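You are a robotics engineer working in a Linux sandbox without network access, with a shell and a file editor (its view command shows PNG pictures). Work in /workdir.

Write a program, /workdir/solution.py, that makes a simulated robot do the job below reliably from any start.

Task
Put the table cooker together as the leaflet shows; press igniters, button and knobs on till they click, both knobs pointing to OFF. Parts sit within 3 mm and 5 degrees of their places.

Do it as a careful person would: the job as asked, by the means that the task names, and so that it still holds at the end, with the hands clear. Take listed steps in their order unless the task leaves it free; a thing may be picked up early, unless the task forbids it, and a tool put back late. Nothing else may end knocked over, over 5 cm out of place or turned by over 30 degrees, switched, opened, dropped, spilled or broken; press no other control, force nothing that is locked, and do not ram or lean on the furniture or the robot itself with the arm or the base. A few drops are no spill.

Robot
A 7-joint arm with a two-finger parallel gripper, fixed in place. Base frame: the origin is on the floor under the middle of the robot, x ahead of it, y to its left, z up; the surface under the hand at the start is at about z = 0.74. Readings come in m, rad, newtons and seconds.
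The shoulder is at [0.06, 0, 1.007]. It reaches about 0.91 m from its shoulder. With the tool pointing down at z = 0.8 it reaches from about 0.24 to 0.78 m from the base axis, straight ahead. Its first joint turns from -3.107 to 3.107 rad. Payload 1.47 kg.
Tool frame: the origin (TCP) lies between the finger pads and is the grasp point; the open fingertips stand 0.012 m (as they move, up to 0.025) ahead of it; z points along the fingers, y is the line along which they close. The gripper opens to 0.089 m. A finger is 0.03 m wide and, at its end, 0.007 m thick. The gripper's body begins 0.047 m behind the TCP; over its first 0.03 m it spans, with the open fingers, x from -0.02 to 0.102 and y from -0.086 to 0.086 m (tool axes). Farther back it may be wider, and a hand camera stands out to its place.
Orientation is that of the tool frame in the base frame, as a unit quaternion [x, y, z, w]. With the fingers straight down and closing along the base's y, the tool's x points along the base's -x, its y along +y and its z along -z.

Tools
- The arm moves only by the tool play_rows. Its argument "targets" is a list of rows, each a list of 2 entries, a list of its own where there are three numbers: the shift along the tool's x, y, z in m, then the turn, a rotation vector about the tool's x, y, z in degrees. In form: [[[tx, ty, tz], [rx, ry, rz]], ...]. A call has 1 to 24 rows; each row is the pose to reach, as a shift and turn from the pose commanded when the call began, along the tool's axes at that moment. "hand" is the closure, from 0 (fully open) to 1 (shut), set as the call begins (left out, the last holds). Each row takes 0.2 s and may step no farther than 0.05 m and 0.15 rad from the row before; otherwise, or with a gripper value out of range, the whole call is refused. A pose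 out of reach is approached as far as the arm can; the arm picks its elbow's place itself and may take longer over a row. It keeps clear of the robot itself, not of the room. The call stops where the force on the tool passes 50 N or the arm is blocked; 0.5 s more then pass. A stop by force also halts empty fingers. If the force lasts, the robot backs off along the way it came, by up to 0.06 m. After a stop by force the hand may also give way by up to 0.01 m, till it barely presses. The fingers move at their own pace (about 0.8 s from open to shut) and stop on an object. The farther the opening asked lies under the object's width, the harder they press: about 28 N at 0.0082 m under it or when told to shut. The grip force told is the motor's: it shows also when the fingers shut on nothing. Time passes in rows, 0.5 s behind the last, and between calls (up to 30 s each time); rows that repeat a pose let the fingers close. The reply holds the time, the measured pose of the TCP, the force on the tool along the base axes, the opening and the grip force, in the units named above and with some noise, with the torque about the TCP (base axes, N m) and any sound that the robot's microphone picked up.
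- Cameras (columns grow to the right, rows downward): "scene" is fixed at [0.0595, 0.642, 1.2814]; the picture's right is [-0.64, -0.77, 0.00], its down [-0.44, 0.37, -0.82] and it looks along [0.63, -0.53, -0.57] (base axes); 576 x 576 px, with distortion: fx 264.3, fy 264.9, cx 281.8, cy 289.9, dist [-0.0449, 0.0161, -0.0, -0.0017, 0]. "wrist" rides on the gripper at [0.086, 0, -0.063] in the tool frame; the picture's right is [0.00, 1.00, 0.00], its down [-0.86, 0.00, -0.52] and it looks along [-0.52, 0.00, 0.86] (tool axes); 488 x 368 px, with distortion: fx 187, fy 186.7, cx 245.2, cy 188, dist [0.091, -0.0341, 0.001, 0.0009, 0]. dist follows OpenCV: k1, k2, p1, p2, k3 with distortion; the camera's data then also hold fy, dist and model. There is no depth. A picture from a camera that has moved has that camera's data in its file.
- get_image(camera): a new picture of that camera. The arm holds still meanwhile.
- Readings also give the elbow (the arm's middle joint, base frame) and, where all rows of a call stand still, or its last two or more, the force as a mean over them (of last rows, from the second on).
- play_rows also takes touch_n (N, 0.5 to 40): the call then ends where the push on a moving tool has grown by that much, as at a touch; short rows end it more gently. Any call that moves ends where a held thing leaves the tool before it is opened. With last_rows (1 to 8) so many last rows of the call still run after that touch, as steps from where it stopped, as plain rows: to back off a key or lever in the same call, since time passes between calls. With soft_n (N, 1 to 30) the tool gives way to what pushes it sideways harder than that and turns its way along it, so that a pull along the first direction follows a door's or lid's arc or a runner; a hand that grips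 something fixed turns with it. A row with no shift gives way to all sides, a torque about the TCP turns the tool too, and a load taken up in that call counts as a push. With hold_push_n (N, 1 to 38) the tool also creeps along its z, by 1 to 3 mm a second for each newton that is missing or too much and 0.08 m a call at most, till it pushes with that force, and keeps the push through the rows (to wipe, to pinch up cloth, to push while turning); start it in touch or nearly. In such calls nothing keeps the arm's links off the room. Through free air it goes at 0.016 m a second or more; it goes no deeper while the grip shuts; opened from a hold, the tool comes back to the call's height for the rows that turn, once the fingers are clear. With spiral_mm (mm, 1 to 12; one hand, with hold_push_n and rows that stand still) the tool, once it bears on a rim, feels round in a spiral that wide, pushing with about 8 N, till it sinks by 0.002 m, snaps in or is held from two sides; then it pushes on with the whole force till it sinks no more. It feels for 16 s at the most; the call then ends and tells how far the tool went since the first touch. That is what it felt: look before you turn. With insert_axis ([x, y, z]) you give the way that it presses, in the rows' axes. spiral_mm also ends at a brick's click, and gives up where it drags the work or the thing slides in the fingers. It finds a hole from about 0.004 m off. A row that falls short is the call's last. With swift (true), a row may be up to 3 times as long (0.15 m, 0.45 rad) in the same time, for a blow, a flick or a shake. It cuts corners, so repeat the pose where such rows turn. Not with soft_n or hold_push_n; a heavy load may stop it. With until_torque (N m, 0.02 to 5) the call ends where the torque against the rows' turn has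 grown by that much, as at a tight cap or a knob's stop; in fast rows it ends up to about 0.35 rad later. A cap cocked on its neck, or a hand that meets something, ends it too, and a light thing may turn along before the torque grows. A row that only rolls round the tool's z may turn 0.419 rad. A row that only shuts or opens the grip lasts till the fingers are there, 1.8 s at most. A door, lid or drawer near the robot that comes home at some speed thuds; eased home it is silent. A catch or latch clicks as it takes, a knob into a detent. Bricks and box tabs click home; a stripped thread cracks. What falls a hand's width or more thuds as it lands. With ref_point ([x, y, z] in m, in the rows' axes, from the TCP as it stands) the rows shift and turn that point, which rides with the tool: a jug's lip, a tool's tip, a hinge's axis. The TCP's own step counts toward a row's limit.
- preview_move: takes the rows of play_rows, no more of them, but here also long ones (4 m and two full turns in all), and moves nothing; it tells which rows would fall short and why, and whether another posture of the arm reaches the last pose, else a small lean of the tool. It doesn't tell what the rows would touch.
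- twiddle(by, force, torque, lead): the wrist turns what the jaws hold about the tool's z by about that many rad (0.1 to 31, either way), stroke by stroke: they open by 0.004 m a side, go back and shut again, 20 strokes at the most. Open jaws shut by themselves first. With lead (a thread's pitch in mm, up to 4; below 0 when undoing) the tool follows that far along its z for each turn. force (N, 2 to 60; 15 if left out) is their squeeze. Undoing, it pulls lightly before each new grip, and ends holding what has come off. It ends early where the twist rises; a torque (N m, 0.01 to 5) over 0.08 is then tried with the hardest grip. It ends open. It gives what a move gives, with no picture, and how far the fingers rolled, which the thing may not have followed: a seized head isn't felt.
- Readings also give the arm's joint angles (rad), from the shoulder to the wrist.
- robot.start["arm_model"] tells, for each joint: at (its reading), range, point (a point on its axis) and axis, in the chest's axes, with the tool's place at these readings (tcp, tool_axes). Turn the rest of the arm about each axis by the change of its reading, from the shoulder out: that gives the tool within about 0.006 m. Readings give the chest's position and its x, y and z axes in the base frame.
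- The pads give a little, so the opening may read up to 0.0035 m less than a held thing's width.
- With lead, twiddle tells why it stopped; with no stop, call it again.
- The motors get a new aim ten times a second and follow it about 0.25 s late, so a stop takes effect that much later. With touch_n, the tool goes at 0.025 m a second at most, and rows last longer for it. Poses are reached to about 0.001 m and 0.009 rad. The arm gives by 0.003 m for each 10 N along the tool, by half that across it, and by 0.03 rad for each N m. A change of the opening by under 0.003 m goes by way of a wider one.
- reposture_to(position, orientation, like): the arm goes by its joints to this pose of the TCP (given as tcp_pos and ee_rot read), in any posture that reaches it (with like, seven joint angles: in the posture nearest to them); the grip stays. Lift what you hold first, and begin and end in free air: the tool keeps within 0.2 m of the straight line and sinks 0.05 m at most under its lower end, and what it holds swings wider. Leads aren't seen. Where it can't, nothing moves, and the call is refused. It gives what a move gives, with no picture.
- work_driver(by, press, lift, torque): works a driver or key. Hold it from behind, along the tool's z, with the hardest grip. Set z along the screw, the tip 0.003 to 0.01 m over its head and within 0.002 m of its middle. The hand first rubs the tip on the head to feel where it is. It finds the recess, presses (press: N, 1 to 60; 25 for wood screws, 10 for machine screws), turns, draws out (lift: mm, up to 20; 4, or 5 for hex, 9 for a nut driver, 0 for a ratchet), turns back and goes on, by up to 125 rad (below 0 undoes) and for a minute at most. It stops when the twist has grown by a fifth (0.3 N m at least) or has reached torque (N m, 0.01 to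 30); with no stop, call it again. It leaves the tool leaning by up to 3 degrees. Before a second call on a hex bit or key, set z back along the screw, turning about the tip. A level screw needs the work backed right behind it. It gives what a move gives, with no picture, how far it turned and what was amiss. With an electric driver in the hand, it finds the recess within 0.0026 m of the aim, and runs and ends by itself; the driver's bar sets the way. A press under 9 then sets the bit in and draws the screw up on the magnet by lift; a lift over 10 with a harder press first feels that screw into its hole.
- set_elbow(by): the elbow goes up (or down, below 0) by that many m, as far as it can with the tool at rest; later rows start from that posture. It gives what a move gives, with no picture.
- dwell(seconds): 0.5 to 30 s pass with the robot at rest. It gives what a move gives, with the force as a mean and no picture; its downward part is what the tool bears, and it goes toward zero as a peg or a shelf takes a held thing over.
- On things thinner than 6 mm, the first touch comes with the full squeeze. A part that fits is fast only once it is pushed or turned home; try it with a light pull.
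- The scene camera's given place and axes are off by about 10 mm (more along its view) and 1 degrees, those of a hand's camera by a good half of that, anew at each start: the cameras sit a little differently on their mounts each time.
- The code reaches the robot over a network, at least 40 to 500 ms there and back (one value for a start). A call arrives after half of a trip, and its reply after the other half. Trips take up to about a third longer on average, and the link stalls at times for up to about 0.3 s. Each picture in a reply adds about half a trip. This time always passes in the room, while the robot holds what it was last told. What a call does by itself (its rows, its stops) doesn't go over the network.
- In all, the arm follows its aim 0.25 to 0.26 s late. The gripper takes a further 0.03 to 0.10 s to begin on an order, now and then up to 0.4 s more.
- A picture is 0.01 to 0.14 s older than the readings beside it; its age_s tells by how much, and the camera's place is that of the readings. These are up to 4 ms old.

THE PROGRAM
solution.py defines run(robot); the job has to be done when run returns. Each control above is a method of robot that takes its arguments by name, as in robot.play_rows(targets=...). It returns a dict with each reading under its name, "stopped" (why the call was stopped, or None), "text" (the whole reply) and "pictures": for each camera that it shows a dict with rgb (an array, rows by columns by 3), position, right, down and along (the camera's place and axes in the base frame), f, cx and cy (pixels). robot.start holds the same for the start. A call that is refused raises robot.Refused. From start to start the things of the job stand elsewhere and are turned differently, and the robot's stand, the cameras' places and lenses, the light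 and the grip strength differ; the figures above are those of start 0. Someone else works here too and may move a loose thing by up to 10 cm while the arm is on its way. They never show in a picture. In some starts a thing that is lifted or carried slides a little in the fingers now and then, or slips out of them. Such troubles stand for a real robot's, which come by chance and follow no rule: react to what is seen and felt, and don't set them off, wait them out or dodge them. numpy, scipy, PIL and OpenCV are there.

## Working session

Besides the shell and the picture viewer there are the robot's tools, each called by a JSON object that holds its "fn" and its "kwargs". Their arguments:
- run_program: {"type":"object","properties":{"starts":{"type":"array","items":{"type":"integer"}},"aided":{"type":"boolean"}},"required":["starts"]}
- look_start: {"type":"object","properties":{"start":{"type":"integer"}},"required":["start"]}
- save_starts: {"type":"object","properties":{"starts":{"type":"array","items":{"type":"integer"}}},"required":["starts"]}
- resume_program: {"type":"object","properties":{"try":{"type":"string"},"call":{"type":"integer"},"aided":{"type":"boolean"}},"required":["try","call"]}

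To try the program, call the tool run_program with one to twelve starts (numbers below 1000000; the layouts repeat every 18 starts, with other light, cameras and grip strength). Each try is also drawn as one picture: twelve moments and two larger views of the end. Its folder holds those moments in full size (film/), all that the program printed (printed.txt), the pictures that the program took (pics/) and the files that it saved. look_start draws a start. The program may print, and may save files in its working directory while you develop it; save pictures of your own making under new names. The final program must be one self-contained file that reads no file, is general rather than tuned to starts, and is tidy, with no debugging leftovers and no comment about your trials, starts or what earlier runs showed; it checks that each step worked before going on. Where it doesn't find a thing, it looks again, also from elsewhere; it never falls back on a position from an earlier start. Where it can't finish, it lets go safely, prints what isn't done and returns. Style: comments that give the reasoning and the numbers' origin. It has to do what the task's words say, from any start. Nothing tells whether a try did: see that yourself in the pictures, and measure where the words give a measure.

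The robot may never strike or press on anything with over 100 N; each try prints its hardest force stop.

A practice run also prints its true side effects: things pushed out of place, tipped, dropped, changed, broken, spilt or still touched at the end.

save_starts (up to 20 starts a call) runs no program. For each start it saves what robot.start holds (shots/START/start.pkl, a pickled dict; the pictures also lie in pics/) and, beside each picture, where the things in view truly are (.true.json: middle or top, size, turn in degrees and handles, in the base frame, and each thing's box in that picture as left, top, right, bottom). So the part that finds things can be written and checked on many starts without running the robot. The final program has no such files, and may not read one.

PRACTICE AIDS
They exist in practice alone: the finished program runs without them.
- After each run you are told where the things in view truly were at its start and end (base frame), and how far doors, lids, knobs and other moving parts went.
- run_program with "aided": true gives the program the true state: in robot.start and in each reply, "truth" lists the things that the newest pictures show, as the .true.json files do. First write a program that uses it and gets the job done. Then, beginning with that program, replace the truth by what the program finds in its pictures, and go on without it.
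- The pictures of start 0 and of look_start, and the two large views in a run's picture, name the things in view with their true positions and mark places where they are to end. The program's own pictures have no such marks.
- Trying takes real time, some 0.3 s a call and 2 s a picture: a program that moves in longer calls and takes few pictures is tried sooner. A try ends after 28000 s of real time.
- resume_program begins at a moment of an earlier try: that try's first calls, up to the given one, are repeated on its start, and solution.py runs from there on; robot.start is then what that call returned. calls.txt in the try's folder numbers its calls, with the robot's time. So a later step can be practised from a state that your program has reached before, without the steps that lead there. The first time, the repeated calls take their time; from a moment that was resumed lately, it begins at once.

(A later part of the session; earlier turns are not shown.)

```bash
cd /workdir/dev; ls; wc -l src/*; cat mk.py; cat ed.py; cat rec.py; cat e4.py
```

```text
cam0.py
crop.py
d10_6.npy
d10_9.npy
data.py
e1.py
e2.py
e2lib.py
e3.py
e4.py
e5.py
ed.py
fit1.py
fit2.py
lib0.py
mk.py
rec.py
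sheet.py
short.py
sol.py
src
t1.py
t2.py
t3.py
t4.py
t5.py
t6.pkl
t6.py
t7.py
t8.py
v1.py
v2.py
v3.py
  266 src/a_geom.py
  172 src/b_models.py
  263 src/c_camera.py
  145 src/d_arm.py
  159 src/e_table.py
  113 src/f_cooker.py
  109 src/g_parts.py
  171 src/h_grips.py
  337 src/i_job.py
 1735 total
import glob,sys
s=''.join(open(f).read() for f in sorted(glob.glob('/workdir/dev/src/*.py')))
open('/workdir/dev/sol.py','w').write(s)
if len(sys.argv)>1:
    if sys.argv[1]!='-': s+='\n\n'+''.join(open('/workdir/dev/'+f).read() for f in sys.argv[1:])
    open('/workdir/solution.py','w').write(s)
def sub(f,a,b,n=1):
    f='/workdir/dev/src/'+f; s=open(f).read(); assert s.count(a)==n,(f,a,s.count(a)); open(f,'w').write(s.replace(a,b))
def cut(f,a,b,new):
    f='/workdir/dev/src/'+f; s=open(f).read(); assert s.count(a)==1,(a,s.count(a)); i=s.index(a); j=s.index(b,i) if b else len(s); open(f,'w').write(s[:i]+new+s[j:])
import pickle, time as _time
_look, _scene = Arm.look, Arm.look_scene
REC = []
def _keep(view, arm):
    r = {k: arm.reply[k] for k in ("tcp_pos", "ee_rot", "width", "time_s") if k in arm.reply}
    REC.append(dict(picture=view.picture, reply=r, wrist=view.mount is not None, tag=TAG[0], rgb=view.rgb))
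    return view
TAG = [""]
Arm.look = lambda self: _keep(_look(self), self)
Arm.look_scene = lambda self: _keep(_scene(self), self)
class Spy:
    def __init__(self, robot):
        self.r, self.start, self.Refused, self.truth, self.calls = robot, robot.start, robot.Refused, [], 0
    def __getattr__(self, name):
        def call(**kw):
            out = getattr(self.r, name)(**kw); self.calls += 1
            if out.get("truth"): self.truth.append((len(REC), out["truth"]))
            return out
        return call
def run(robot):
    robot = Spy(robot); t0 = _time.time()
    arm, table = Arm(robot), Table(); mover = Mover(arm, table)
    extra = {}
    try:
        first = [View(robot.start["pictures"]["scene"]), View(robot.start["pictures"]["wrist"], arm.mount, robot.start)]
        rough, score = spot_cooker(first, table.z + COOKER_HEIGHT)
        table.cooker = Body(COOKER, rough)
        bearing = arm.bearing(rough.p); side = -np.sign(arm.reply["joint angles"][6])
        views = []
        for swing, pitch, sway in np.array([(150, 0, 0), (90, 25, 0), (30, 0, 20), (-30, 30, 0), (-90, 0, -20), (-150, 0, 0)]) * DEG:
            yaw = bearing + side * swing
            R = hand_down(yaw, sway * level(yaw) - pitch * level(yaw + np.pi / 2))
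            pose = Pose(rough.p - R @ (0.24 * np.array([-np.sin(20 * DEG), 0, np.cos(20 * DEG)]) + arm.mount.camera.p), R)
            mover.travel(pose); views.append(arm.look())
        cooker = table.cooker.pose = calibrate(arm.mount, views, rough)
        print("cooker", np.round(cooker.p, 4), round(heading(cooker.R[:, 0]) / DEG, 2), np.round(arm.mount.error / ([MM] * 3 + [DEG] * 3), 2))
        L = find_leaflet(first + views, cooker, table.z)
        table.leaflet = Body(LEAFLET, L); print("leaflet", np.round(cooker.local(L.p), 3))
        spots = [(230, 350), (40, 330), (-140, 380), (-170, 190), (-170, 0), (-170, -190), (-140, -380), (40, -330), (230, -350)]
        for x, y in spots:
            v = mover.look_at(cooker(np.array([x, -side * y, -50]) * MM), 0.25)
            if v is None: print("no view", x, y)
    finally:
        pickle.dump(dict(start=robot.start, rec=REC, truth=robot.truth), open("rec.pkl", "wb"))
        print("calls", robot.calls, "time", arm.reply["time_s"], round(_time.time() - t0))
```

```bash
cd /workdir/dev; cat src/a_geom.py src/b_models.py
```

```text
"""Assembles the two-burner table cooker in the order of its leaflet.

The hand camera is first calibrated on the cooker's top plate.  Every part is
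then found by matching the edges of a solid model of it to the pictures, gripped
in a way that is checked against a model of the table, measured again in the
hand, fitted by touch and looked at in its place.

Lengths are in metres and angles in radians, except in the models, which are
written in millimetres.  The models' sizes were measured in calibrated close-ups.
"""
import itertools
from contextlib import suppress
from functools import cached_property, lru_cache

import cv2
import numpy as np
from scipy import ndimage
from scipy.optimize import least_squares
from scipy.spatial.transform import Rotation

MM = 1e-3
DEG = np.pi / 180
UP = np.array([0.0, 0.0, 1.0])


class Trouble(Exception):
    """A step didn't work; the text says what was seen or felt."""


# ----------------------------------------------------------------- geometry

def norm(v):
    return np.sqrt(np.einsum("...i,...i", v, v))


def unit(v):
    return v / (norm(v)[..., None] + 1e-12)


def wrap(angle, period=2 * np.pi):
    return (angle + period / 2) % period - period / 2


def turn(vector):
    return Rotation.from_rotvec(vector).as_matrix()


def turn_vector(R):
    return Rotation.from_matrix(R).as_rotvec()


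def spin(angle):
    c, s = np.cos(angle), np.sin(angle)
    return np.array([[c, -s, 0], [s, c, 0], [0, 0, 1]])


def level(angle):
    """The level unit vector(s) with this heading."""
    return np.stack([np.cos(angle), np.sin(angle), np.zeros_like(angle, float)], -1)


def heading(v):
    return np.arctan2(v[1], v[0])


def angle_between(a, b):
    return np.arctan2(norm(np.cross(a, b)), a @ b)


def align(a, b):
    """The shortest turn from direction a to direction b."""
    return turn(unit(np.cross(a, b)) * angle_between(a, b))


class Pose:
    def __init__(self, p=(0, 0, 0), R=np.eye(3)):
        self.p, self.R = np.array(p, float), R

    def __matmul__(self, other):
        return Pose(self(other.p), self.R @ other.R)

    def __call__(self, points):
        return points @ self.R.T + self.p

    def local(self, points):
        return (points - self.p) @ self.R

    def inverse(self):
        return Pose(-self.p @ self.R, self.R.T)

    def shifted(self, by):
        return Pose(self.p + by, self.R)

    def raised(self, by):
        return self.shifted(by * UP)

    def varied(self, x):
        """Shifted by x[:3] and turned about its own origin by x[3:6], in the parent's axes."""
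        return Pose(self.p + x[:3], turn(x[3:6]) @ self.R)

    @property
    def axis(self):
        return self.R[:, 2]

    @property
    def tilt(self):
        return angle_between(self.axis, UP)


# ------------------------------------------------------------------- solids

SKIN = 0.2 * MM  # rays may graze a solid this deeply, or its own edges would count as hidden


def slab(start, step, low, high):
    """The stretch of t over which start + t * step lies between low and high."""
    step = np.where(np.abs(step) < 1e-9, 1e-9, step)
    a, b = (low - start) / step, (high - start) / step
    return np.minimum(a, b), np.maximum(a, b)


def box_distance(excess):
    """Signed distance to a box, from how far a point lies beyond its faces along each axis."""
    return norm(np.maximum(excess, 0)) + np.minimum(excess.max(-1), 0)


class Tube:
    """An upright tube from radius r0 to r1 (a cylinder if r0 is 0)."""

    def __init__(self, r0, r1, z0, z1, at=(0, 0)):
        self.r0, self.r1, self.z0, self.z1 = (v * MM for v in (r0 or -r1, r1, z0, z1))
        self.at = np.array(at) * MM

    def distance(self, X):
        r, z = norm(X[..., :2] - self.at), X[..., 2]
        return box_distance(np.stack([np.maximum(self.r0 - r, r - self.r1),
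                                      np.maximum(self.z0 - z, z - self.z1)], -1))

    def hides(self, X, eye):
        ray = eye - X
        t0, t1 = slab(X[:, 2], ray[:, 2], self.z0 + SKIN, self.z1 - SKIN)
        t0, t1 = np.maximum(t0, 0), np.minimum(t1, 1)
        start, step = X[:, :2] - self.at, ray[:, :2]
        closest = np.clip(-(start * step).sum(1) / ((step * step).sum(1) + 1e-12), t0, t1)
        r0, r1, least = (norm(start + step * t[:, None]) for t in (t0, t1, closest))
        return (t0 < t1) & (least < self.r1 - SKIN) & (np.maximum(r0, r1) > self.r0 + SKIN)

    def surface(self, gap):
        radii = {r for r in (self.r0, self.r1) if r > 0}
        points = np.vstack([circle(r, z, gap)[0] for r in radii for z in spread(self.z0, self.z1, gap)])
        return points + [*self.at, 0]


class Box:
    def __init__(self, x0, x1, y0, y1, z0, z1, R=np.eye(3)):
        corners = np.array([[x0, y0, z0], [x1, y1, z1]]) * MM
        self.low, self.high, self.R = corners.min(0), corners.max(0), R

    def distance(self, X):
        X = X @ self.R
        return box_distance(np.maximum(self.low - X, X - self.high))

    def hides(self, X, eye):
        t0, t1 = slab(X @ self.R, (eye - X) @ self.R, self.low + SKIN, self.high - SKIN)
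        return np.maximum(t0.max(1), 0) < np.minimum(t1.min(1), 1)

    def surface(self, gap):
        grid = np.stack(np.meshgrid(*(spread(a, b, gap) for a, b in zip(self.low, self.high))), -1).reshape(-1, 3)
        return grid[((grid == self.low) | (grid == self.high)).any(1)] @ self.R.T


def spread(a, b, gap):
    return np.linspace(a, b, int(np.ceil(abs(b - a) / gap)) + 1)


def circle(r, z, gap):
    """Points on a level circle, and their tangents."""
    count = max(12, int(2 * np.pi * r / gap))
    a = np.arange(count) * 2 * np.pi / count
    return r * level(a) + z * UP, level(a + np.pi / 2)


def stroke(a, b, gap):
    """Points on a straight edge, and their tangents."""
    count = max(1, round(norm(b - a) / gap))
    t = (np.arange(count)[:, None] + 0.5) / count
    return a + t * (b - a), np.tile(unit(b - a), (count, 1))


def outline(corners, R=np.eye(3)):
    corners = np.array(corners, float) @ R.T
    return list(zip(corners[:-1], corners[1:]))


def plate(profile, half, R=np.eye(3)):
    """The edges on both faces of an upright plate with this (x, z) profile."""
    return [edge for y in (-half, half) for edge in outline([(x, y, z) for x, z in profile], R)]


class Shape:
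    """A union of solids, with the circles (r, z[, x, y]) and lines that show as edges in a picture."""

    def __init__(self, solids, circles=(), lines=(), gap=2.5):
        self.solids, self.circles, self.gap = solids, circles, gap * MM
        pieces = [(np.zeros((0, 3)), np.zeros((0, 3)))]
        for r, z, *at in circles:
            points, tangents = circle(r * MM, z * MM, self.gap)
            pieces.append((points + np.array([*(at or (0, 0)), 0]) * MM, tangents))
        pieces += [stroke(a * MM, b * MM, self.gap) for a, b in lines]
        self.points, self.tangents = (np.vstack(column) for column in zip(*pieces))

    def distance(self, X):
        return np.min([solid.distance(X) for solid in self.solids], 0)

    def hides(self, X, eye):
        return np.any([solid.hides(X, eye) for solid in self.solids], 0)

    @cached_property
    def surface(self):
        return np.vstack([solid.surface(5 * MM) for solid in self.solids])

    @cached_property
    def radius(self):
        return norm(self.surface[:, :2]).max()

    @cached_property
    def height(self):
        return self.surface[:, 2].max()

    @cached_property
    def bounds(self):
        return self.surface.min(0), self.surface.max(0)

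    def edges(self, eye):
        """The edge points seen from the eye, the flanks of tall cylinders included, and their tangents."""
        pieces = [(self.points, self.tangents)]
        for tube in self.solids:
            if isinstance(tube, Tube) and tube.z1 - tube.z0 > 5 * MM and tube.r1 > 4 * MM and not tube.at.any():
                half = np.arccos(tube.r1 / max(norm(eye[:2]), tube.r1))
                for foot in tube.r1 * level(heading(eye) + np.array([-half, half])):
                    pieces.append(stroke(foot + tube.z0 * UP, foot + tube.z1 * UP, self.gap))
        points, tangents = (np.vstack(column) for column in zip(*pieces))
        # An edge that points at the eye shrinks to nothing in the picture.
        keep = ~self.hides(points, eye) & (norm(np.cross(tangents, unit(eye - points))) > 0.35)
        return points[keep], tangents[keep]


class Body:
    """A shape at a pose."""

    def __init__(self, shape, pose):
        self.shape, self.pose = shape, pose

    def clearance(self, X, enough=0.03):
        """The least distance to these points, as far as it is under enough."""
        X, (low, high) = self.pose.local(X), self.shape.bounds
        X = X[((X > low - enough) & (X < high + enough)).all(1)]
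        return min(self.shape.distance(X).min(), enough) if len(X) else enough

    def hides(self, X, eye):
        X, eye = self.pose.local(X), self.pose.local(eye)
        t0, t1 = slab(X, eye - X, *self.shape.bounds)
        hidden = np.maximum(t0.max(1), 0) < np.minimum(t1.min(1), 1)
        if hidden.any():
            hidden[hidden] = self.shape.hides(X[hidden], eye)
        return hidden


# ------------------------------------------------------------------- models
# The cooker's frame lies in the middle of its top plate: x to the back, y to the left, z up.

TABLE_Z = 0.74          # given; the calibration measures it anew
COOKER_HEIGHT = 0.060
BOARD_HEIGHT = 0.008
WELL_X, WELL_Y = 22, 85
PIN_X = WELL_X - 28.5   # the igniter's pin stands in front of the jet
STEM_X = -82            # the stems of the knobs and of the button
FLOOR = -14             # of the wells
FOOT_CIRCLE = 63.5      # the four holes that take a pan support's feet
QUARTERS = np.arange(4) * np.pi / 2
SIDES = (1, -1)


def cooker_shape():
    solids = [Box(-110, 110, -170, 170, -60, FLOOR), Box(110, 124, -136, -124, -45, -30),
              Box(-110, WELL_X - 48, -170, 170, FLOOR, 0), Box(WELL_X + 48, 110, -170, 170, FLOOR, 0),
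              Box(-110, 110, -37, 37, FLOOR, 0), Tube(0, 3, 0, 8, (STEM_X, 0))]
    circles = []
    for side in SIDES:
        well = (WELL_X, side * WELL_Y)
        solids += [Box(-110, 110, side * (WELL_Y + 48), side * 170, FLOOR, 0), Tube(47.3, 70, FLOOR, 0, well),
                   Tube(0, 3, 0, 8, (STEM_X, side * WELL_Y)), Tube(0, 9 + 1.5 * side, FLOOR, 2, well)]
        circles.append((47.3, 0, *well))
        circles += [(4, 0, *(well + FOOT_CIRCLE * level(a)[:2])) for a in QUARTERS]
    rim = outline([(110, 170, 0), (-110, 170, 0), (-110, -170, 0), (110, -170, 0), (110, 170, 0)])
    return Shape(solids, circles, rim, gap=5)


COOKER = cooker_shape()

# The leaflet is a sheet of 420 x 300 mm that leans back by 30 degrees on a prop.  Its frame lies
# in the middle of its lower edge, with x to the back.
LEAFLET_LEAN = turn([0, 30 * DEG, 0])
LEAFLET = Shape([Box(0, 4, -210, 210, 0, 300, LEAFLET_LEAN), Box(0, 45, -210, 210, 0, 255, turn([0, 40 * DEG, 0])),
                 Box(40, 195, -210, 210, 0, 60)],
                lines=outline([(0, 210, 0), (0, 210, 300), (0, -210, 300), (0, -210, 0), (0, 210, 0)], LEAFLET_LEAN),
                gap=8)
# The middles of its eleven red drawings, in mm along the sheet (to the left, upward).
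DRAWINGS = [(s, h) for s in (148, 50, -50, -150) for h in (218, 130)] + [(148, 45), (25, 48), (-125, 46)]


def fingertip(width):
    """How far the fingertips stand ahead of the TCP: their 55 mm links swing from 12 mm to 25 mm."""
    return 0.012 + np.sqrt(0.055 ** 2 - (width / 2 - 0.009) ** 2) - 0.042


BOARD = Shape([Box(-175, 175, -130, 130, 0, 8)],
              lines=outline([(175, 130, 8), (-175, 130, 8), (-175, -130, 8), (175, -130, 8), (175, 130, 8)]), gap=8)


def gripper_shape(width):
    """The hand in the tool frame, as boxes around what the scene camera shows of it."""
    tip, half = fingertip(width) / MM, width / 2 / MM
    solids = [Box(-30, 30, -53, 53, -72, -100), Box(-38, 38, -50, 50, -100, -175),
              Box(70, 104, -20, 20, -47, -95), Box(30, 80, -7, 7, -80, -130)]
    for s in SIDES:
        solids += [Box(-15.5, 15.5, s * half, s * (half + 7), tip, tip - 19),
                   Box(-16, 16, s * half, s * (half + 13), tip - 19, tip - 44),
                   Box(-20, 20, s * max(half - 12, 0), s * (half + 24), tip - 44, tip - 58),
                   Box(-20, 20, 0, s * (half + 42), tip - 58, tip - 100)]
    return Shape(solids)


def drip_ring():
    return Shape([Tube(35.4, 37.6, 0, 12.7), Tube(37.6, 46, 0, 2), Tube(45.9, 46.5, 0, 10.5), Tube(45.9, 57.8, 10.5, 12.5)],
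                 [(35.4, 0), (35.4, 12.7), (37.6, 12.7), (45.9, 12.5), (57.8, 12.2)], gap=5)


def pan_support():
    solids, lines = [Tube(60.5, 66.2, 8.5, 13)], []
    for a in QUARTERS:
        solids += [Box(34, 67, -2.8, 2.8, 31.6, 41, spin(a)), Box(61, 67, -2.8, 2.8, 13, 31.6, spin(a)),
                   Tube(0, 2.5, 0, 8.5, FOOT_CIRCLE * level(a)[:2])]
        lines += plate([(61, 13), (61, 31.6), (34, 31.6), (34, 41), (67, 41), (67, 13)], 2.8, spin(a))
    return Shape(solids, [(60.5, 8.5), (60.5, 13), (66.2, 8.5), (66.2, 13)], lines, gap=5)


def gas_knob():
    bar = plate([(-14.7, 8.2), (-14.7, 20.6), (14.7, 20.6), (14.7, 8.2)], 5.6)
    bar += [outline([(x, -5.6, 20.6), (x, 5.6, 20.6)])[0] for x in (-14.7, 14.7)]
    return Shape([Tube(0, 15.7, 0, 8.2), Box(-14.7, 14.7, -5.6, 5.6, 8.2, 20.6)], [(15.7, 0), (15.7, 8.2)], bar)


# Colours against the bare table's, as logarithms of green, red : green and green : blue, with their spreads.
WHITE = (0.25, 0, 0), (0.25, 0.1, 0.12)
METAL = (-0.15, 0.02, 0.03), (0.45, 0.1, 0.14)
BRASS = (-0.1, 0.17, 0.8), (0.7, 0.2, 0.42)
BLACK = (-1.3, 0, 0.03), (0.45, 0.12, 0.2)
BLUE = (-0.3, -0.36, -0.45), (0.45, 0.2, 0.2)
BOARD_COLOURS = ((-0.15, -0.25, 0.22), (0.6, 0.1, 0.1)), ((0.3, 0.05, 0.48), (0.6, 0.12, 0.14))


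ALL_ROUND = np.arange(24) * 15 * DEG


class Pinch:
    """A way to take a part: the pads close along one of the headings on a spot of this width.  The spot lies
    at height z, and by aside (along the closing line, across it) off the part's axis.  The fingers' lowest
    corner goes one of the depths below the spot; the first is the best."""

    def __init__(self, width, z, depths, headings=ALL_ROUND, aside=(0, 0), cost=0.0):
        self.width, self.depths, self.headings, self.cost = width * MM, np.array(depths) * MM, headings, cost
        self.spot = np.array([*aside, z]) * MM


class Kind:
    """A sort of part.  It stands on its frame's origin with z up, on a foot of this radius.  Its colour
    shows on the circle face (r, z).  Unless it is round, it looks the same after a turn by period."""

    def __init__(self, name, count, shape, colour, face, foot, pinches, period=0):
        self.name, self.count, self.shape, self.colour, self.pinches = name, count, shape, colour, pinches
        self.face, self.foot, self.period = circle(*np.array(face) * MM, 0.02)[0], foot * MM, period
        self.round_shape = Shape([s for s in shape.solids if isinstance(s, Tube)], shape.circles, gap=shape.gap / MM)


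def burner_body(size, r, neck):
    shape = Shape([Tube(0, r, 0, 21.5), Tube(5.6, neck, 21.5, 27)],
                  [(r, 0), (r, 21.5), (neck, 21.5), (neck, 27), (5.6, 27)])
    return Kind(f"{size} burner body", 1, shape, METAL, ((r + neck) / 2, 21.5), r, [Pinch(2 * r, 19.5, (6, 9, 4))])


def flame_crown(size, r, bore):
    shape = Shape([Tube(bore, r, 0, 11.5)], [(r - 0.4, 0), (r, 11.5), (bore, 11.5), (bore, 0)])
    return Kind(f"{size} flame crown", 1, shape, BRASS, (bore + 3.5, 11.5), r - 1, [Pinch(2 * r, 9, (6, 7.3, 4.5))])


def flame_cap(size, r, spigot):
    shape = Shape([Tube(0, spigot, 0, 7.2), Tube(0, r, 7.2, 10.4)], [(r, 7.2), (r, 10.4)])
    return Kind(f"{size} flame cap", 1, shape, BLACK, (0.75 * r, 10.4), spigot, [Pinch(2 * r, 8.8, (4, 5.5, 7))])


IGNITER = Kind("igniter", 2, Shape([Tube(0, 5.1, 0, 17.5), Tube(0, 0.8, 17.5, 21)], [(5.1, 0), (5.1, 17.5)], gap=1.5),
               WHITE, (2.8, 17.5), 5.1, [Pinch(10.2, 15.5, (7, 9, 5))])
# The ring is wider than the jaws: one finger goes into its hole, the other outside of its flange.
RING = Kind("drip ring", 2, drip_ring(), METAL, (52, 12.5), 46, [Pinch(25.5, 11.5, (5, 7, 9.8), aside=(45, 0))])
BODIES = burner_body("large", 20.9, 13.8), burner_body("small", 17, 9.8)
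CROWNS = flame_crown("large", 27.9, 14.4), flame_crown("small", 21.9, 10.5)
CAPS = flame_cap("large", 28.8, 13.5), flame_cap("small", 22.8, 9.5)
SUPPORT = Kind("pan support", 2, pan_support(), BLACK, (63.3, 13), 63.5,
               [Pinch(5.6, 37, (9, 12, 6), QUARTERS, aside=(0, 50))], np.pi / 2)
# A knob's white mark points along its x.  It is taken across its bar, or else by the bar's ends.
KNOB = Kind("gas knob", 2, gas_knob(), BLACK, (11, 10), 15.7,
            [Pinch(11.2, 18, (7.5, 6, 4.5), QUARTERS[1::2]), Pinch(29.4, 18, (7.5, 6), QUARTERS[::2], cost=0.35)], np.pi)
BUTTON = Kind("spark button", 1, Shape([Tube(0, 9.9, 0, 13.5)], [(9.9, 0), (9.9, 13.5)], gap=2),
              BLUE, (5, 13.5), 9.9, [Pinch(19.8, 11.5, (7.5, 9, 5))])
KINDS = (SUPPORT, RING, *CROWNS, *CAPS, *BODIES, KNOB, BUTTON, IGNITER)


class Seat:
    """A part's place in the cooker's frame.  If it misses its hole, it comes to rest higher by entry."""

    def __init__(self, kind, x, side, z, entry, clicks=False):
        self.kind, self.entry, self.clicks, self.part = kind, entry * MM, clicks, None
        self.pose = Pose(np.array([x, side * WELL_Y, z]) * MM)
        self.name = {1: "left ", 0: "", -1: "right "}[side if kind.count > 1 else 0] + kind.name
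        # OFF is printed behind each knob, along the cooker's x.
        self.yaws = {KNOB: [0.0], SUPPORT: QUARTERS}.get(kind, ALL_ROUND)


def leaflet_steps():
    """The leaflet's steps 2 to 9 in their order; the large burner is the left one."""
    def pair(kinds, x, z, entry, clicks=False):
        return [Seat(kind, x, side, z, entry, clicks) for kind, side in zip(kinds, SIDES)]

    return (pair([IGNITER] * 2, PIN_X, FLOOR, 9, clicks=True) + pair([RING] * 2, WELL_X, -11, 11)
            + pair(BODIES, WELL_X, FLOOR, 16) + pair(CROWNS, WELL_X, 7.5, 5.5) + pair(CAPS, WELL_X, 11.8, 7.2)
            + pair([SUPPORT] * 2, WELL_X, -8, 8) + pair([KNOB] * 2, STEM_X, 0, 8, clicks=True)
            + [Seat(BUTTON, STEM_X, 0, 0, 8, clicks=True)])
```

```bash
cd /workdir/dev; cat src/c_camera.py src/d_arm.py
```

```text
# ------------------------------------------------------------------ cameras

def reported_camera(picture):
    u, _, v = np.linalg.svd(np.column_stack([picture["right"], picture["down"], picture["along"]]))
    return Pose(picture["position"], u @ v)


def reported_tool(reply):
    return Pose(reply["tcp_pos"], Rotation.from_quat(reply["ee_rot"]).as_matrix())


class Mount:
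    """How the hand camera sits on the tool: as reported, and with the error that the calibration finds."""

    def __init__(self, start):
        self.reported = reported_tool(start).inverse() @ reported_camera(start["pictures"]["wrist"])
        self.bias = np.zeros(3)   # of the camera's reported place against the TCP's, in base axes
        self.error = np.zeros(6)  # shift and turn of the true camera, in tool axes

    @property
    def camera(self):
        return self.reported.varied(self.error)

    def tool(self, picture):
        return reported_camera(picture).shifted(-self.bias) @ self.reported.inverse()

    def match_readings(self, views):
        """Makes the tool's pose from a picture agree with the TCP readings, which steer the arm."""
        cameras = [reported_camera(view.picture) for view in views]
        R = Rotation.from_matrix([view.reading.R.T @ c.R for view, c in zip(views, cameras)]).mean().as_matrix()
        rows = [np.hstack([c.R @ R.T, np.eye(3)]) for c in cameras] + [0.3 * np.eye(6)[3:]]
        gaps = [c.p - view.reading.p for view, c in zip(views, cameras)] + [np.zeros(3)]
        x = np.linalg.lstsq(np.vstack(rows), np.concatenate(gaps), rcond=None)[0]
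        self.reported, self.bias = Pose(x[:3], R), x[3:]


def sample(image, pixels, how=cv2.INTER_LINEAR):
    """The image at these pixel positions (any shape that ends in 2); zero outside of it."""
    flat = pixels.reshape(-1, 2)
    block = np.zeros((-(-len(flat) // 512) * 512 + 512, 2), np.float32)
    block[:len(flat)] = flat
    values = cv2.remap(image, block.reshape(-1, 512, 2), None, how)
    return values.reshape(len(block), *image.shape[2:])[:len(flat)].reshape(pixels.shape[:-1] + image.shape[2:])


class View:
    """One picture with its camera.  Without a mount it is the scene camera's."""

    def __init__(self, picture, mount=None, reply=None):
        self.picture, self.mount, self.rgb = picture, mount, picture["rgb"]
        if mount:
            self.reading = reported_tool(reply)
            self.hand = gripper_shape(reply["width"])
            del self.hand.solids[2]  # the camera's own housing
        self.update()

    def update(self):
        """Takes over the mount's newest calibration."""
        self.__dict__.pop("free", None)
        if self.mount:
            self.tool = self.mount.tool(self.picture)
            self.camera = self.tool @ self.mount.camera
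        else:
            self.camera = reported_camera(self.picture)

    def lens(self, X):
        """Pixels of points in the camera's frame."""
        c = self.picture
        k1, k2, p1, p2, k3 = c.get("dist", np.zeros(5))
        depth = np.maximum(X[..., 2], 1e-4)
        x, y = np.clip(X[..., 0] / depth, -9, 9), np.clip(X[..., 1] / depth, -9, 9)
        r2 = np.minimum(x * x + y * y, 3.0)  # the polynomial folds back beyond the picture's corners
        gain = 1 + r2 * (k1 + r2 * (k2 + r2 * k3))
        return np.stack([c["cx"] + c["f"] * (x * gain + 2 * p1 * x * y + p2 * (r2 + 2 * x * x)),
                         c["cy"] + c.get("fy", c["f"]) * (y * gain + p1 * (r2 + 2 * y * y) + 2 * p2 * x * y)], -1)

    def project(self, X):
        return self.lens(self.camera.local(X))

    def within(self, pixels, border=3):
        return ((pixels >= border) & (pixels < np.array(self.rgb.shape[1::-1]) - border)).all(-1)

    def sees(self, X, screens=()):
        """1 for each point that is in the picture and hidden neither by the hand nor by a screen."""
        seen = sample(self.free, self.project(X), cv2.INTER_NEAREST) * (self.camera.local(X)[..., 2] > 0.02)
        for screen in screens if seen.any() else ():
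            seen *= ~screen.hides(X.reshape(-1, 3), self.camera.p).reshape(seen.shape)
        return seen

    @cached_property
    def free(self):
        """1 where the picture isn't covered by the hand."""
        mask = np.ones(self.rgb.shape[:2], np.uint8)
        for solid in self.hand.solids if self.mount else ():
            X = self.mount.camera.local(solid.surface(10 * MM))
            X = X[X[:, 2] > 0.3 * norm(X)]
            if len(X):
                cv2.fillConvexPoly(mask, cv2.convexHull(self.lens(X).round().astype(np.int32)), 0)
        return cv2.erode(mask, np.ones((5, 5), np.uint8), borderValue=0).astype(np.float32)

    @cached_property
    def colour(self):
        return self.rgb.astype(np.float32)

    @cached_property
    def shades(self):
        """Logarithms of green, red : green and green : blue.  A shadow or a colour cast only shifts them."""
        r, g, b = np.moveaxis(np.log(cv2.GaussianBlur(self.colour, (0, 0), 0.6) + 6), 2, 0)
        return np.stack([g, r - g, g - b], -1)

    @cached_property
    def tone(self):
        """Square roots of the colours, scaled to 255: an edge in a shadow then counts nearly as much."""
        return cv2.GaussianBlur(16 * np.sqrt(self.colour + 4), (0, 0), 0.6)

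    @cached_property
    def gradients(self):
        return [cv2.Scharr(self.tone, cv2.CV_32F, *axis, scale=1 / 32) for axis in ((1, 0), (0, 1))]

    @cached_property
    def grain(self):
        """The gradient that counts as no edge: most of a picture is smooth, so its median is noise."""
        gx, gy = self.gradients
        return max(1.2, 2 * float(np.median(np.sqrt((gx * gx + gy * gy).sum(2)))))

    @cached_property
    def field(self):
        """Edge directions as vectors at twice their angle, so that the sign of the contrast drops out;
        they reach length 1 on any clear edge, and are widened to forgive a pixel of misfit."""
        gx, gy = self.gradients
        tensor = np.stack([(gx * gx - gy * gy).sum(2), (2 * gx * gy).sum(2), (gx * gx + gy * gy).sum(2)], -1)
        tensor = cv2.GaussianBlur(tensor, (0, 0), 0.7)
        return tensor[..., :2] / (tensor[..., 2:] + (2.5 * self.grain) ** 2)

    @cached_property
    def redness(self):
        """0 to 1.  The enamel has twice as much red as green and about as much blue as green;
        wood, brass and the yellow board all lack blue."""
        r, g, b = np.moveaxis(cv2.GaussianBlur(self.colour, (0, 0), 0.8) + 8, 2, 0)
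        return np.clip((np.log(r / g) - 0.8 * np.abs(np.log(g / b)) - 0.12) / 0.3, 0, 1)


# ------------------------------------------------------------- edge fitting

def seen_edges(shape, pose, view, screens):
    """The edge points of a shape at this pose that the view can see, and their tangents (shape's frame)."""
    points, tangents = shape.edges(pose.local(view.camera.p))
    world = pose(points)
    keep = view.within(view.project(world))
    for screen in [*screens, *([Body(view.hand, view.tool)] if view.mount else [])]:
        keep &= ~screen.hides(world, view.camera.p)
    return points[keep], tangents[keep], keep.mean() if len(keep) else 0.0


def image_normals(view, in_camera, points, tangents):
    pixels = view.lens(in_camera(points))
    along = unit(view.lens(in_camera(points + 0.2 * MM * tangents)) - pixels)
    return pixels, along[:, ::-1] * [1, -1]


def find_edges(view, pixels, normals, reach):
    """For each pixel, the offset along its normal to the best edge within reach, and whether there is one."""
    steps = np.arange(-np.ceil(2 * reach) - 2, np.ceil(2 * reach) + 3) / 2
    profile = sample(view.tone, pixels[:, None] + steps[:, None] * normals[:, None], cv2.INTER_CUBIC)
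    slope, steps = norm(profile[:, 2:] - profile[:, :-2]), steps[1:-1]
    before, peak, after = slope[:, :-2], slope[:, 1:-1], slope[:, 2:]
    merit = np.sqrt(peak) * np.exp(-0.5 * (steps[1:-1] / reach) ** 2) * ((peak >= before) & (peak >= after))
    best = np.arange(len(pixels)), merit.argmax(1)
    before, peak, after = before[best], peak[best], after[best]
    offsets = steps[1:-1][best[1]] + 0.25 * (before - after) / np.minimum(before - 2 * peak + after, -1e-6)
    field = sample(view.field, pixels + np.clip(offsets, -reach, reach)[:, None] * normals)
    parallel = (unit(field) * doubled(normals)).sum(1) > 0.6  # within 27 degrees
    return offsets, (merit[best] > 0) & (peak > 1.5 * view.grain) & parallel


def doubled(normals):
    return np.stack([normals[:, 0] ** 2 - normals[:, 1] ** 2, 2 * normals[:, 0] * normals[:, 1]], -1)


def fit_edges(shape, views, model, spreads, reaches, screens=()):
    """Fits the parameters x of model(x, view) -> (shape's pose, camera's pose) to the edges in the views.

    x starts at 0 and is held there by the spreads (its standard deviations).  The edges are searched anew
    within each of the reaches (pixels).  Returns x and, for each view, the share of the visible edge
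    points that lie on an edge of the picture and the share of the edges that is visible.
    """
    spreads = np.asarray(spreads, float)
    x = np.zeros(len(spreads))

    def in_camera(x, view):
        pose, camera = model(x, view)
        return camera.inverse() @ pose

    for reach in (*reaches, None):
        found, shares = [], []
        for view in views:
            relative = in_camera(x, view)
            points, tangents, visible = seen_edges(shape, view.camera @ relative, view, screens)
            pixels, normals = image_normals(view, relative, points, tangents)
            offsets, good = find_edges(view, pixels, normals, reach or 1.0)
            found.append((view, points[good], (pixels + offsets[:, None] * normals)[good], normals[good]))
            shares.append(((good & (np.abs(offsets) < 0.75)).sum() / (len(good) + 2), visible))
        if reach is None:
            return x, np.array(shares)

        def misfit(x):
            return np.concatenate([((view.lens(in_camera(x, view)(points)) - pixels) * normals).sum(1)
                                   for view, points, pixels, normals in found])

        errors = misfit(x)
        slopes = np.column_stack([(misfit(x + step) - errors) / 0.01 for step in np.diag(0.01 * spreads)])
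        step = np.zeros(len(x))
        for _ in range(4):  # Cauchy weights, so that the edges of other things hardly pull
            weighted = slopes.T / (1 + ((errors + slopes @ step) / (0.3 * reach)) ** 2)
            step = -np.linalg.solve(weighted @ slopes + np.eye(len(x)), weighted @ errors + x / spreads)
        x = x + step * spreads


def fit_pose(shape, pose, views, spreads, reaches, screens=()):
    """Fits the pose of a thing at rest."""
    x, shares = fit_edges(shape, views, lambda x, view: (pose.varied(x), view.camera), spreads, reaches, screens)
    return pose.varied(x), shares


def edge_scores(shape, pose, view, shifts, screens=(), count=90):
    """How well the edges match (about 0 in clutter, up to 1) at each small shift of the pose, and the
    share of them that is in sight.  The outline is projected once and slid over the picture."""
    points, tangents = shape.edges(pose.local(view.camera.p))
    some = np.linspace(0, len(points) - 1, min(count, len(points))).astype(int)
    points, tangents = points[some], tangents[some]
    clear = np.ones(len(points), bool)
    for screen in screens if len(points) else ():
        clear &= ~screen.hides(pose(points), view.camera.p)
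    pixels, normals = image_normals(view, view.camera.inverse() @ pose, points[clear], tangents[clear])
    slopes = (view.project(pose(points[clear]) + MM * np.eye(3)[:, None]) - pixels) / MM
    pixels = pixels + np.tensordot(shifts, slopes, 1)
    free = sample(view.free, pixels, cv2.INTER_NEAREST)
    match = (sample(view.field, pixels) * doubled(normals)).sum(2)
    return (match * free).sum(1) / max(len(points), 1), free.sum(1) / max(len(points), 1)


def best_match(shape, pose, views, shifts, turns=np.zeros((1, 3)), screens=()):
    """The pose with the best match of the edges among these shifts and turns (base axes), and its score."""
    shifts, best = shifts.reshape(-1, 3), (-np.inf, pose)
    middle = pose(shape.bounds[1][2] / 2 * UP)
    for vector in turns:
        turned = Pose(middle + turn(vector) @ (pose.p - middle), turn(vector) @ pose.R)
        match, seen = np.sum([edge_scores(shape, turned, view, shifts, screens, 160) for view in views], 0)
        scores = match / np.maximum(seen, 0.4)
        if scores.max() > best[0]:
            best = scores.max(), turned.shifted(shifts[scores.argmax()])
    return best[::-1]


def turns_about(axis, span, gap):
    return spread(-span * DEG, span * DEG, gap * DEG)[:, None] * axis


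def grid(half_x, half_y, gap):
    x, y = np.meshgrid(spread(-half_x, half_x, gap), spread(-half_y, half_y, gap), indexing="ij")
    return np.stack([x, y, 0 * x], -1)


# ---------------------------------------------------------------------- arm

OPEN = 0.089
ROW_SHIFT, ROW_TURN = 0.04, 0.125  # a little under the limits of a row
ROLL_LIMIT = 2.95                 # of the last joint, 0.1 under its range


class Lost(Trouble):
    """The held part has left the fingers."""


class NoWay(Trouble):
    """The arm can't get to a pose; nothing was touched."""


class Changed(Trouble):
    """The table was not as noted, and has been looked at again."""


class Hopeless(Trouble):
    """Another go would not help."""


def hand_down(yaw, lean=(0, 0, 0)):
    """The tool pointing down with the camera on the side yaw, then leaned by a level turn vector."""
    return turn(lean) @ spin(yaw) @ np.diag([1.0, -1, -1])


def yaw_and_lean(R):
    lean = align(-UP, R[:, 2])
    return heading((lean.T @ R)[:, 0]), turn_vector(lean)


class Arm:
    """Moves the tool through poses in the base frame, and knows what the arm can reach."""

    def __init__(self, robot):
        self.robot, self.mount, self.clicked = robot, Mount(robot.start), False
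        self.take(robot.start)
        model = robot.start["arm_model"]
        points, back = np.array(model["point"]), -np.array(model["tool_axes"][2])
        self.shoulder = np.array(robot.start["chest position"]) + points[0]
        wrist = points[5] - model["tcp"]
        self.hand_length, self.wrist_offset = wrist @ back, norm(np.cross(wrist, back))
        self.stretch = norm(points[3] - points[1]) + norm(points[5] - points[3])

    def take(self, reply):
        self.reply, self.pose, self.width = reply, reported_tool(reply), reply["width"]
        self.clicked |= "snap" in str(reply.get("heard"))

    def raise_elbow(self):
        """The elbow drifts sideways over time, where it costs reach and comes nearer to the leaflet."""
        aside = (self.reply["elbow"] - self.shoulder) @ level(self.bearing(self.wrist(self.pose)[0]) + np.pi / 2)
        if abs(aside) > 0.07 and abs(self.roll(self.pose)) < 2.7:
            self.take(self.robot.set_elbow(by=0.3))

    def bearing(self, p):
        return heading(p - self.shoulder)

    def wrist(self, pose):
        """The point on the tool's axis where the wrist's crank sits, and the wrist joint at its other end."""
        crank = pose.p - self.hand_length * pose.axis
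        return crank, crank + self.wrist_offset * unit(np.cross(pose.axis, np.cross(self.shoulder - crank, pose.axis)))

    def spare_reach(self, pose):
        """How much farther the arm could stretch; below 0 also where the hand would come too near its base."""
        near = min(norm((pose(point) - self.shoulder)[:2]) - room for point, room in
                   ((np.zeros(3), 0.185), (-self.hand_length * UP, 0.18), (np.array([0.1, 0, -0.07]), 0.13)))
        return min(self.stretch - norm(self.wrist(pose)[1] - self.shoulder), near + 0.02 * (near > 0))

    def roll(self, pose):
        """The last joint's angle at this pose, with the elbow up."""
        crank, joint = self.wrist(pose)
        return -heading((crank - joint) @ pose.R)

    def links(self, pose):
        """Points along the wrist and the forearm; these are up to 0.055 m thick around them."""
        crank, joint = self.wrist(pose)
        corners = [pose.p - 0.16 * pose.axis, crank - 0.03 * pose.axis, joint, (joint + self.shoulder) / 2]
        return np.vstack([np.linspace(a, b, 5) for a, b in zip(corners[:-1], corners[1:])])

    def between(self, start, goal, roll, step=ROW_SHIFT):
        """Rows on the line from start to goal, turning the way round that keeps the last joint (at roll to
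        begin with) within its range."""
        (yaw, lean), (goal_yaw, goal_lean) = yaw_and_lean(start.R), yaw_and_lean(goal.R)
        turned = wrap(goal_yaw - yaw)
        expected = wrap(self.bearing(goal.p) - self.bearing(start.p)) + roll - self.roll(goal)
        if abs(turned) > 0.3 or abs(self.roll(goal)) < 2.7:
            turned = expected + wrap(turned - expected)
        count = max(1, int(np.ceil(max(norm(goal.p - start.p) / step,
                                       (abs(turned) + norm(goal_lean - lean)) / ROW_TURN))))
        # The lean goes round with the yaw, so that a level part in a leaning hand stays level.
        goal_lean = spin(-turned) @ goal_lean
        return [Pose(start.p + t * (goal.p - start.p),
                     spin(t * turned) @ hand_down(yaw, lean + t * (goal_lean - lean)))
                for t in np.arange(1, count + 1) / count]

    def rows_to(self, goal, step=ROW_SHIFT):
        return self.between(self.pose, goal, self.reply["joint angles"][6], step)

    def play(self, poses, **options):
        """One call.  Rows count from the commanded pose, which lies within a millimetre of the measured one."""
        rows = [[self.pose.local(pose.p).tolist(), (turn_vector(self.pose.R.T @ pose.R) / DEG).tolist()]
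                for pose in poses]
        self.take(self.robot.play_rows(targets=rows, **options))
        stopped = self.reply["stopped"] or ""
        if "left the tool" in stopped:
            raise Lost("it slipped out of the fingers")
        return stopped

    def follow(self, poses, **options):
        """Plays a path through free air."""
        for first in range(0, len(poses), 24):
            piece = poses[first:first + 24]
            stopped = self.play(piece, **options)
            if stopped:
                raise Trouble(f"the arm was stopped on its way ({stopped.split(';')[0]})")
            if norm(piece[-1].p - self.pose.p) > 8 * MM:
                raise NoWay("the arm fell short of its aim")

    def shift(self, by, step=ROW_SHIFT, **options):
        """A straight move without any turn: the wrist joints stick and jump when asked for tiny turns."""
        count = int(np.clip(np.ceil(norm(by) / step), 1, 24))
        return self.play([self.pose.shifted(by * (k + 1) / count) for k in range(count)], **options)

    def settle(self, p, tolerance=0.4 * MM):
        for _ in range(4):
            if norm(p - self.pose.p) < tolerance:
                break
            self.shift(p - self.pose.p)

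    def set_hand(self, width):
        return self.play([self.pose], hand=closure(width))

    def look(self):
        return View(self.robot.get_image(camera="wrist")["pictures"]["wrist"], self.mount, self.reply)

    def look_scene(self):
        return View(self.robot.get_image(camera="scene")["pictures"]["scene"])


def closure(width):
    return float(np.clip(1 - width / OPEN, 0, 1))
```

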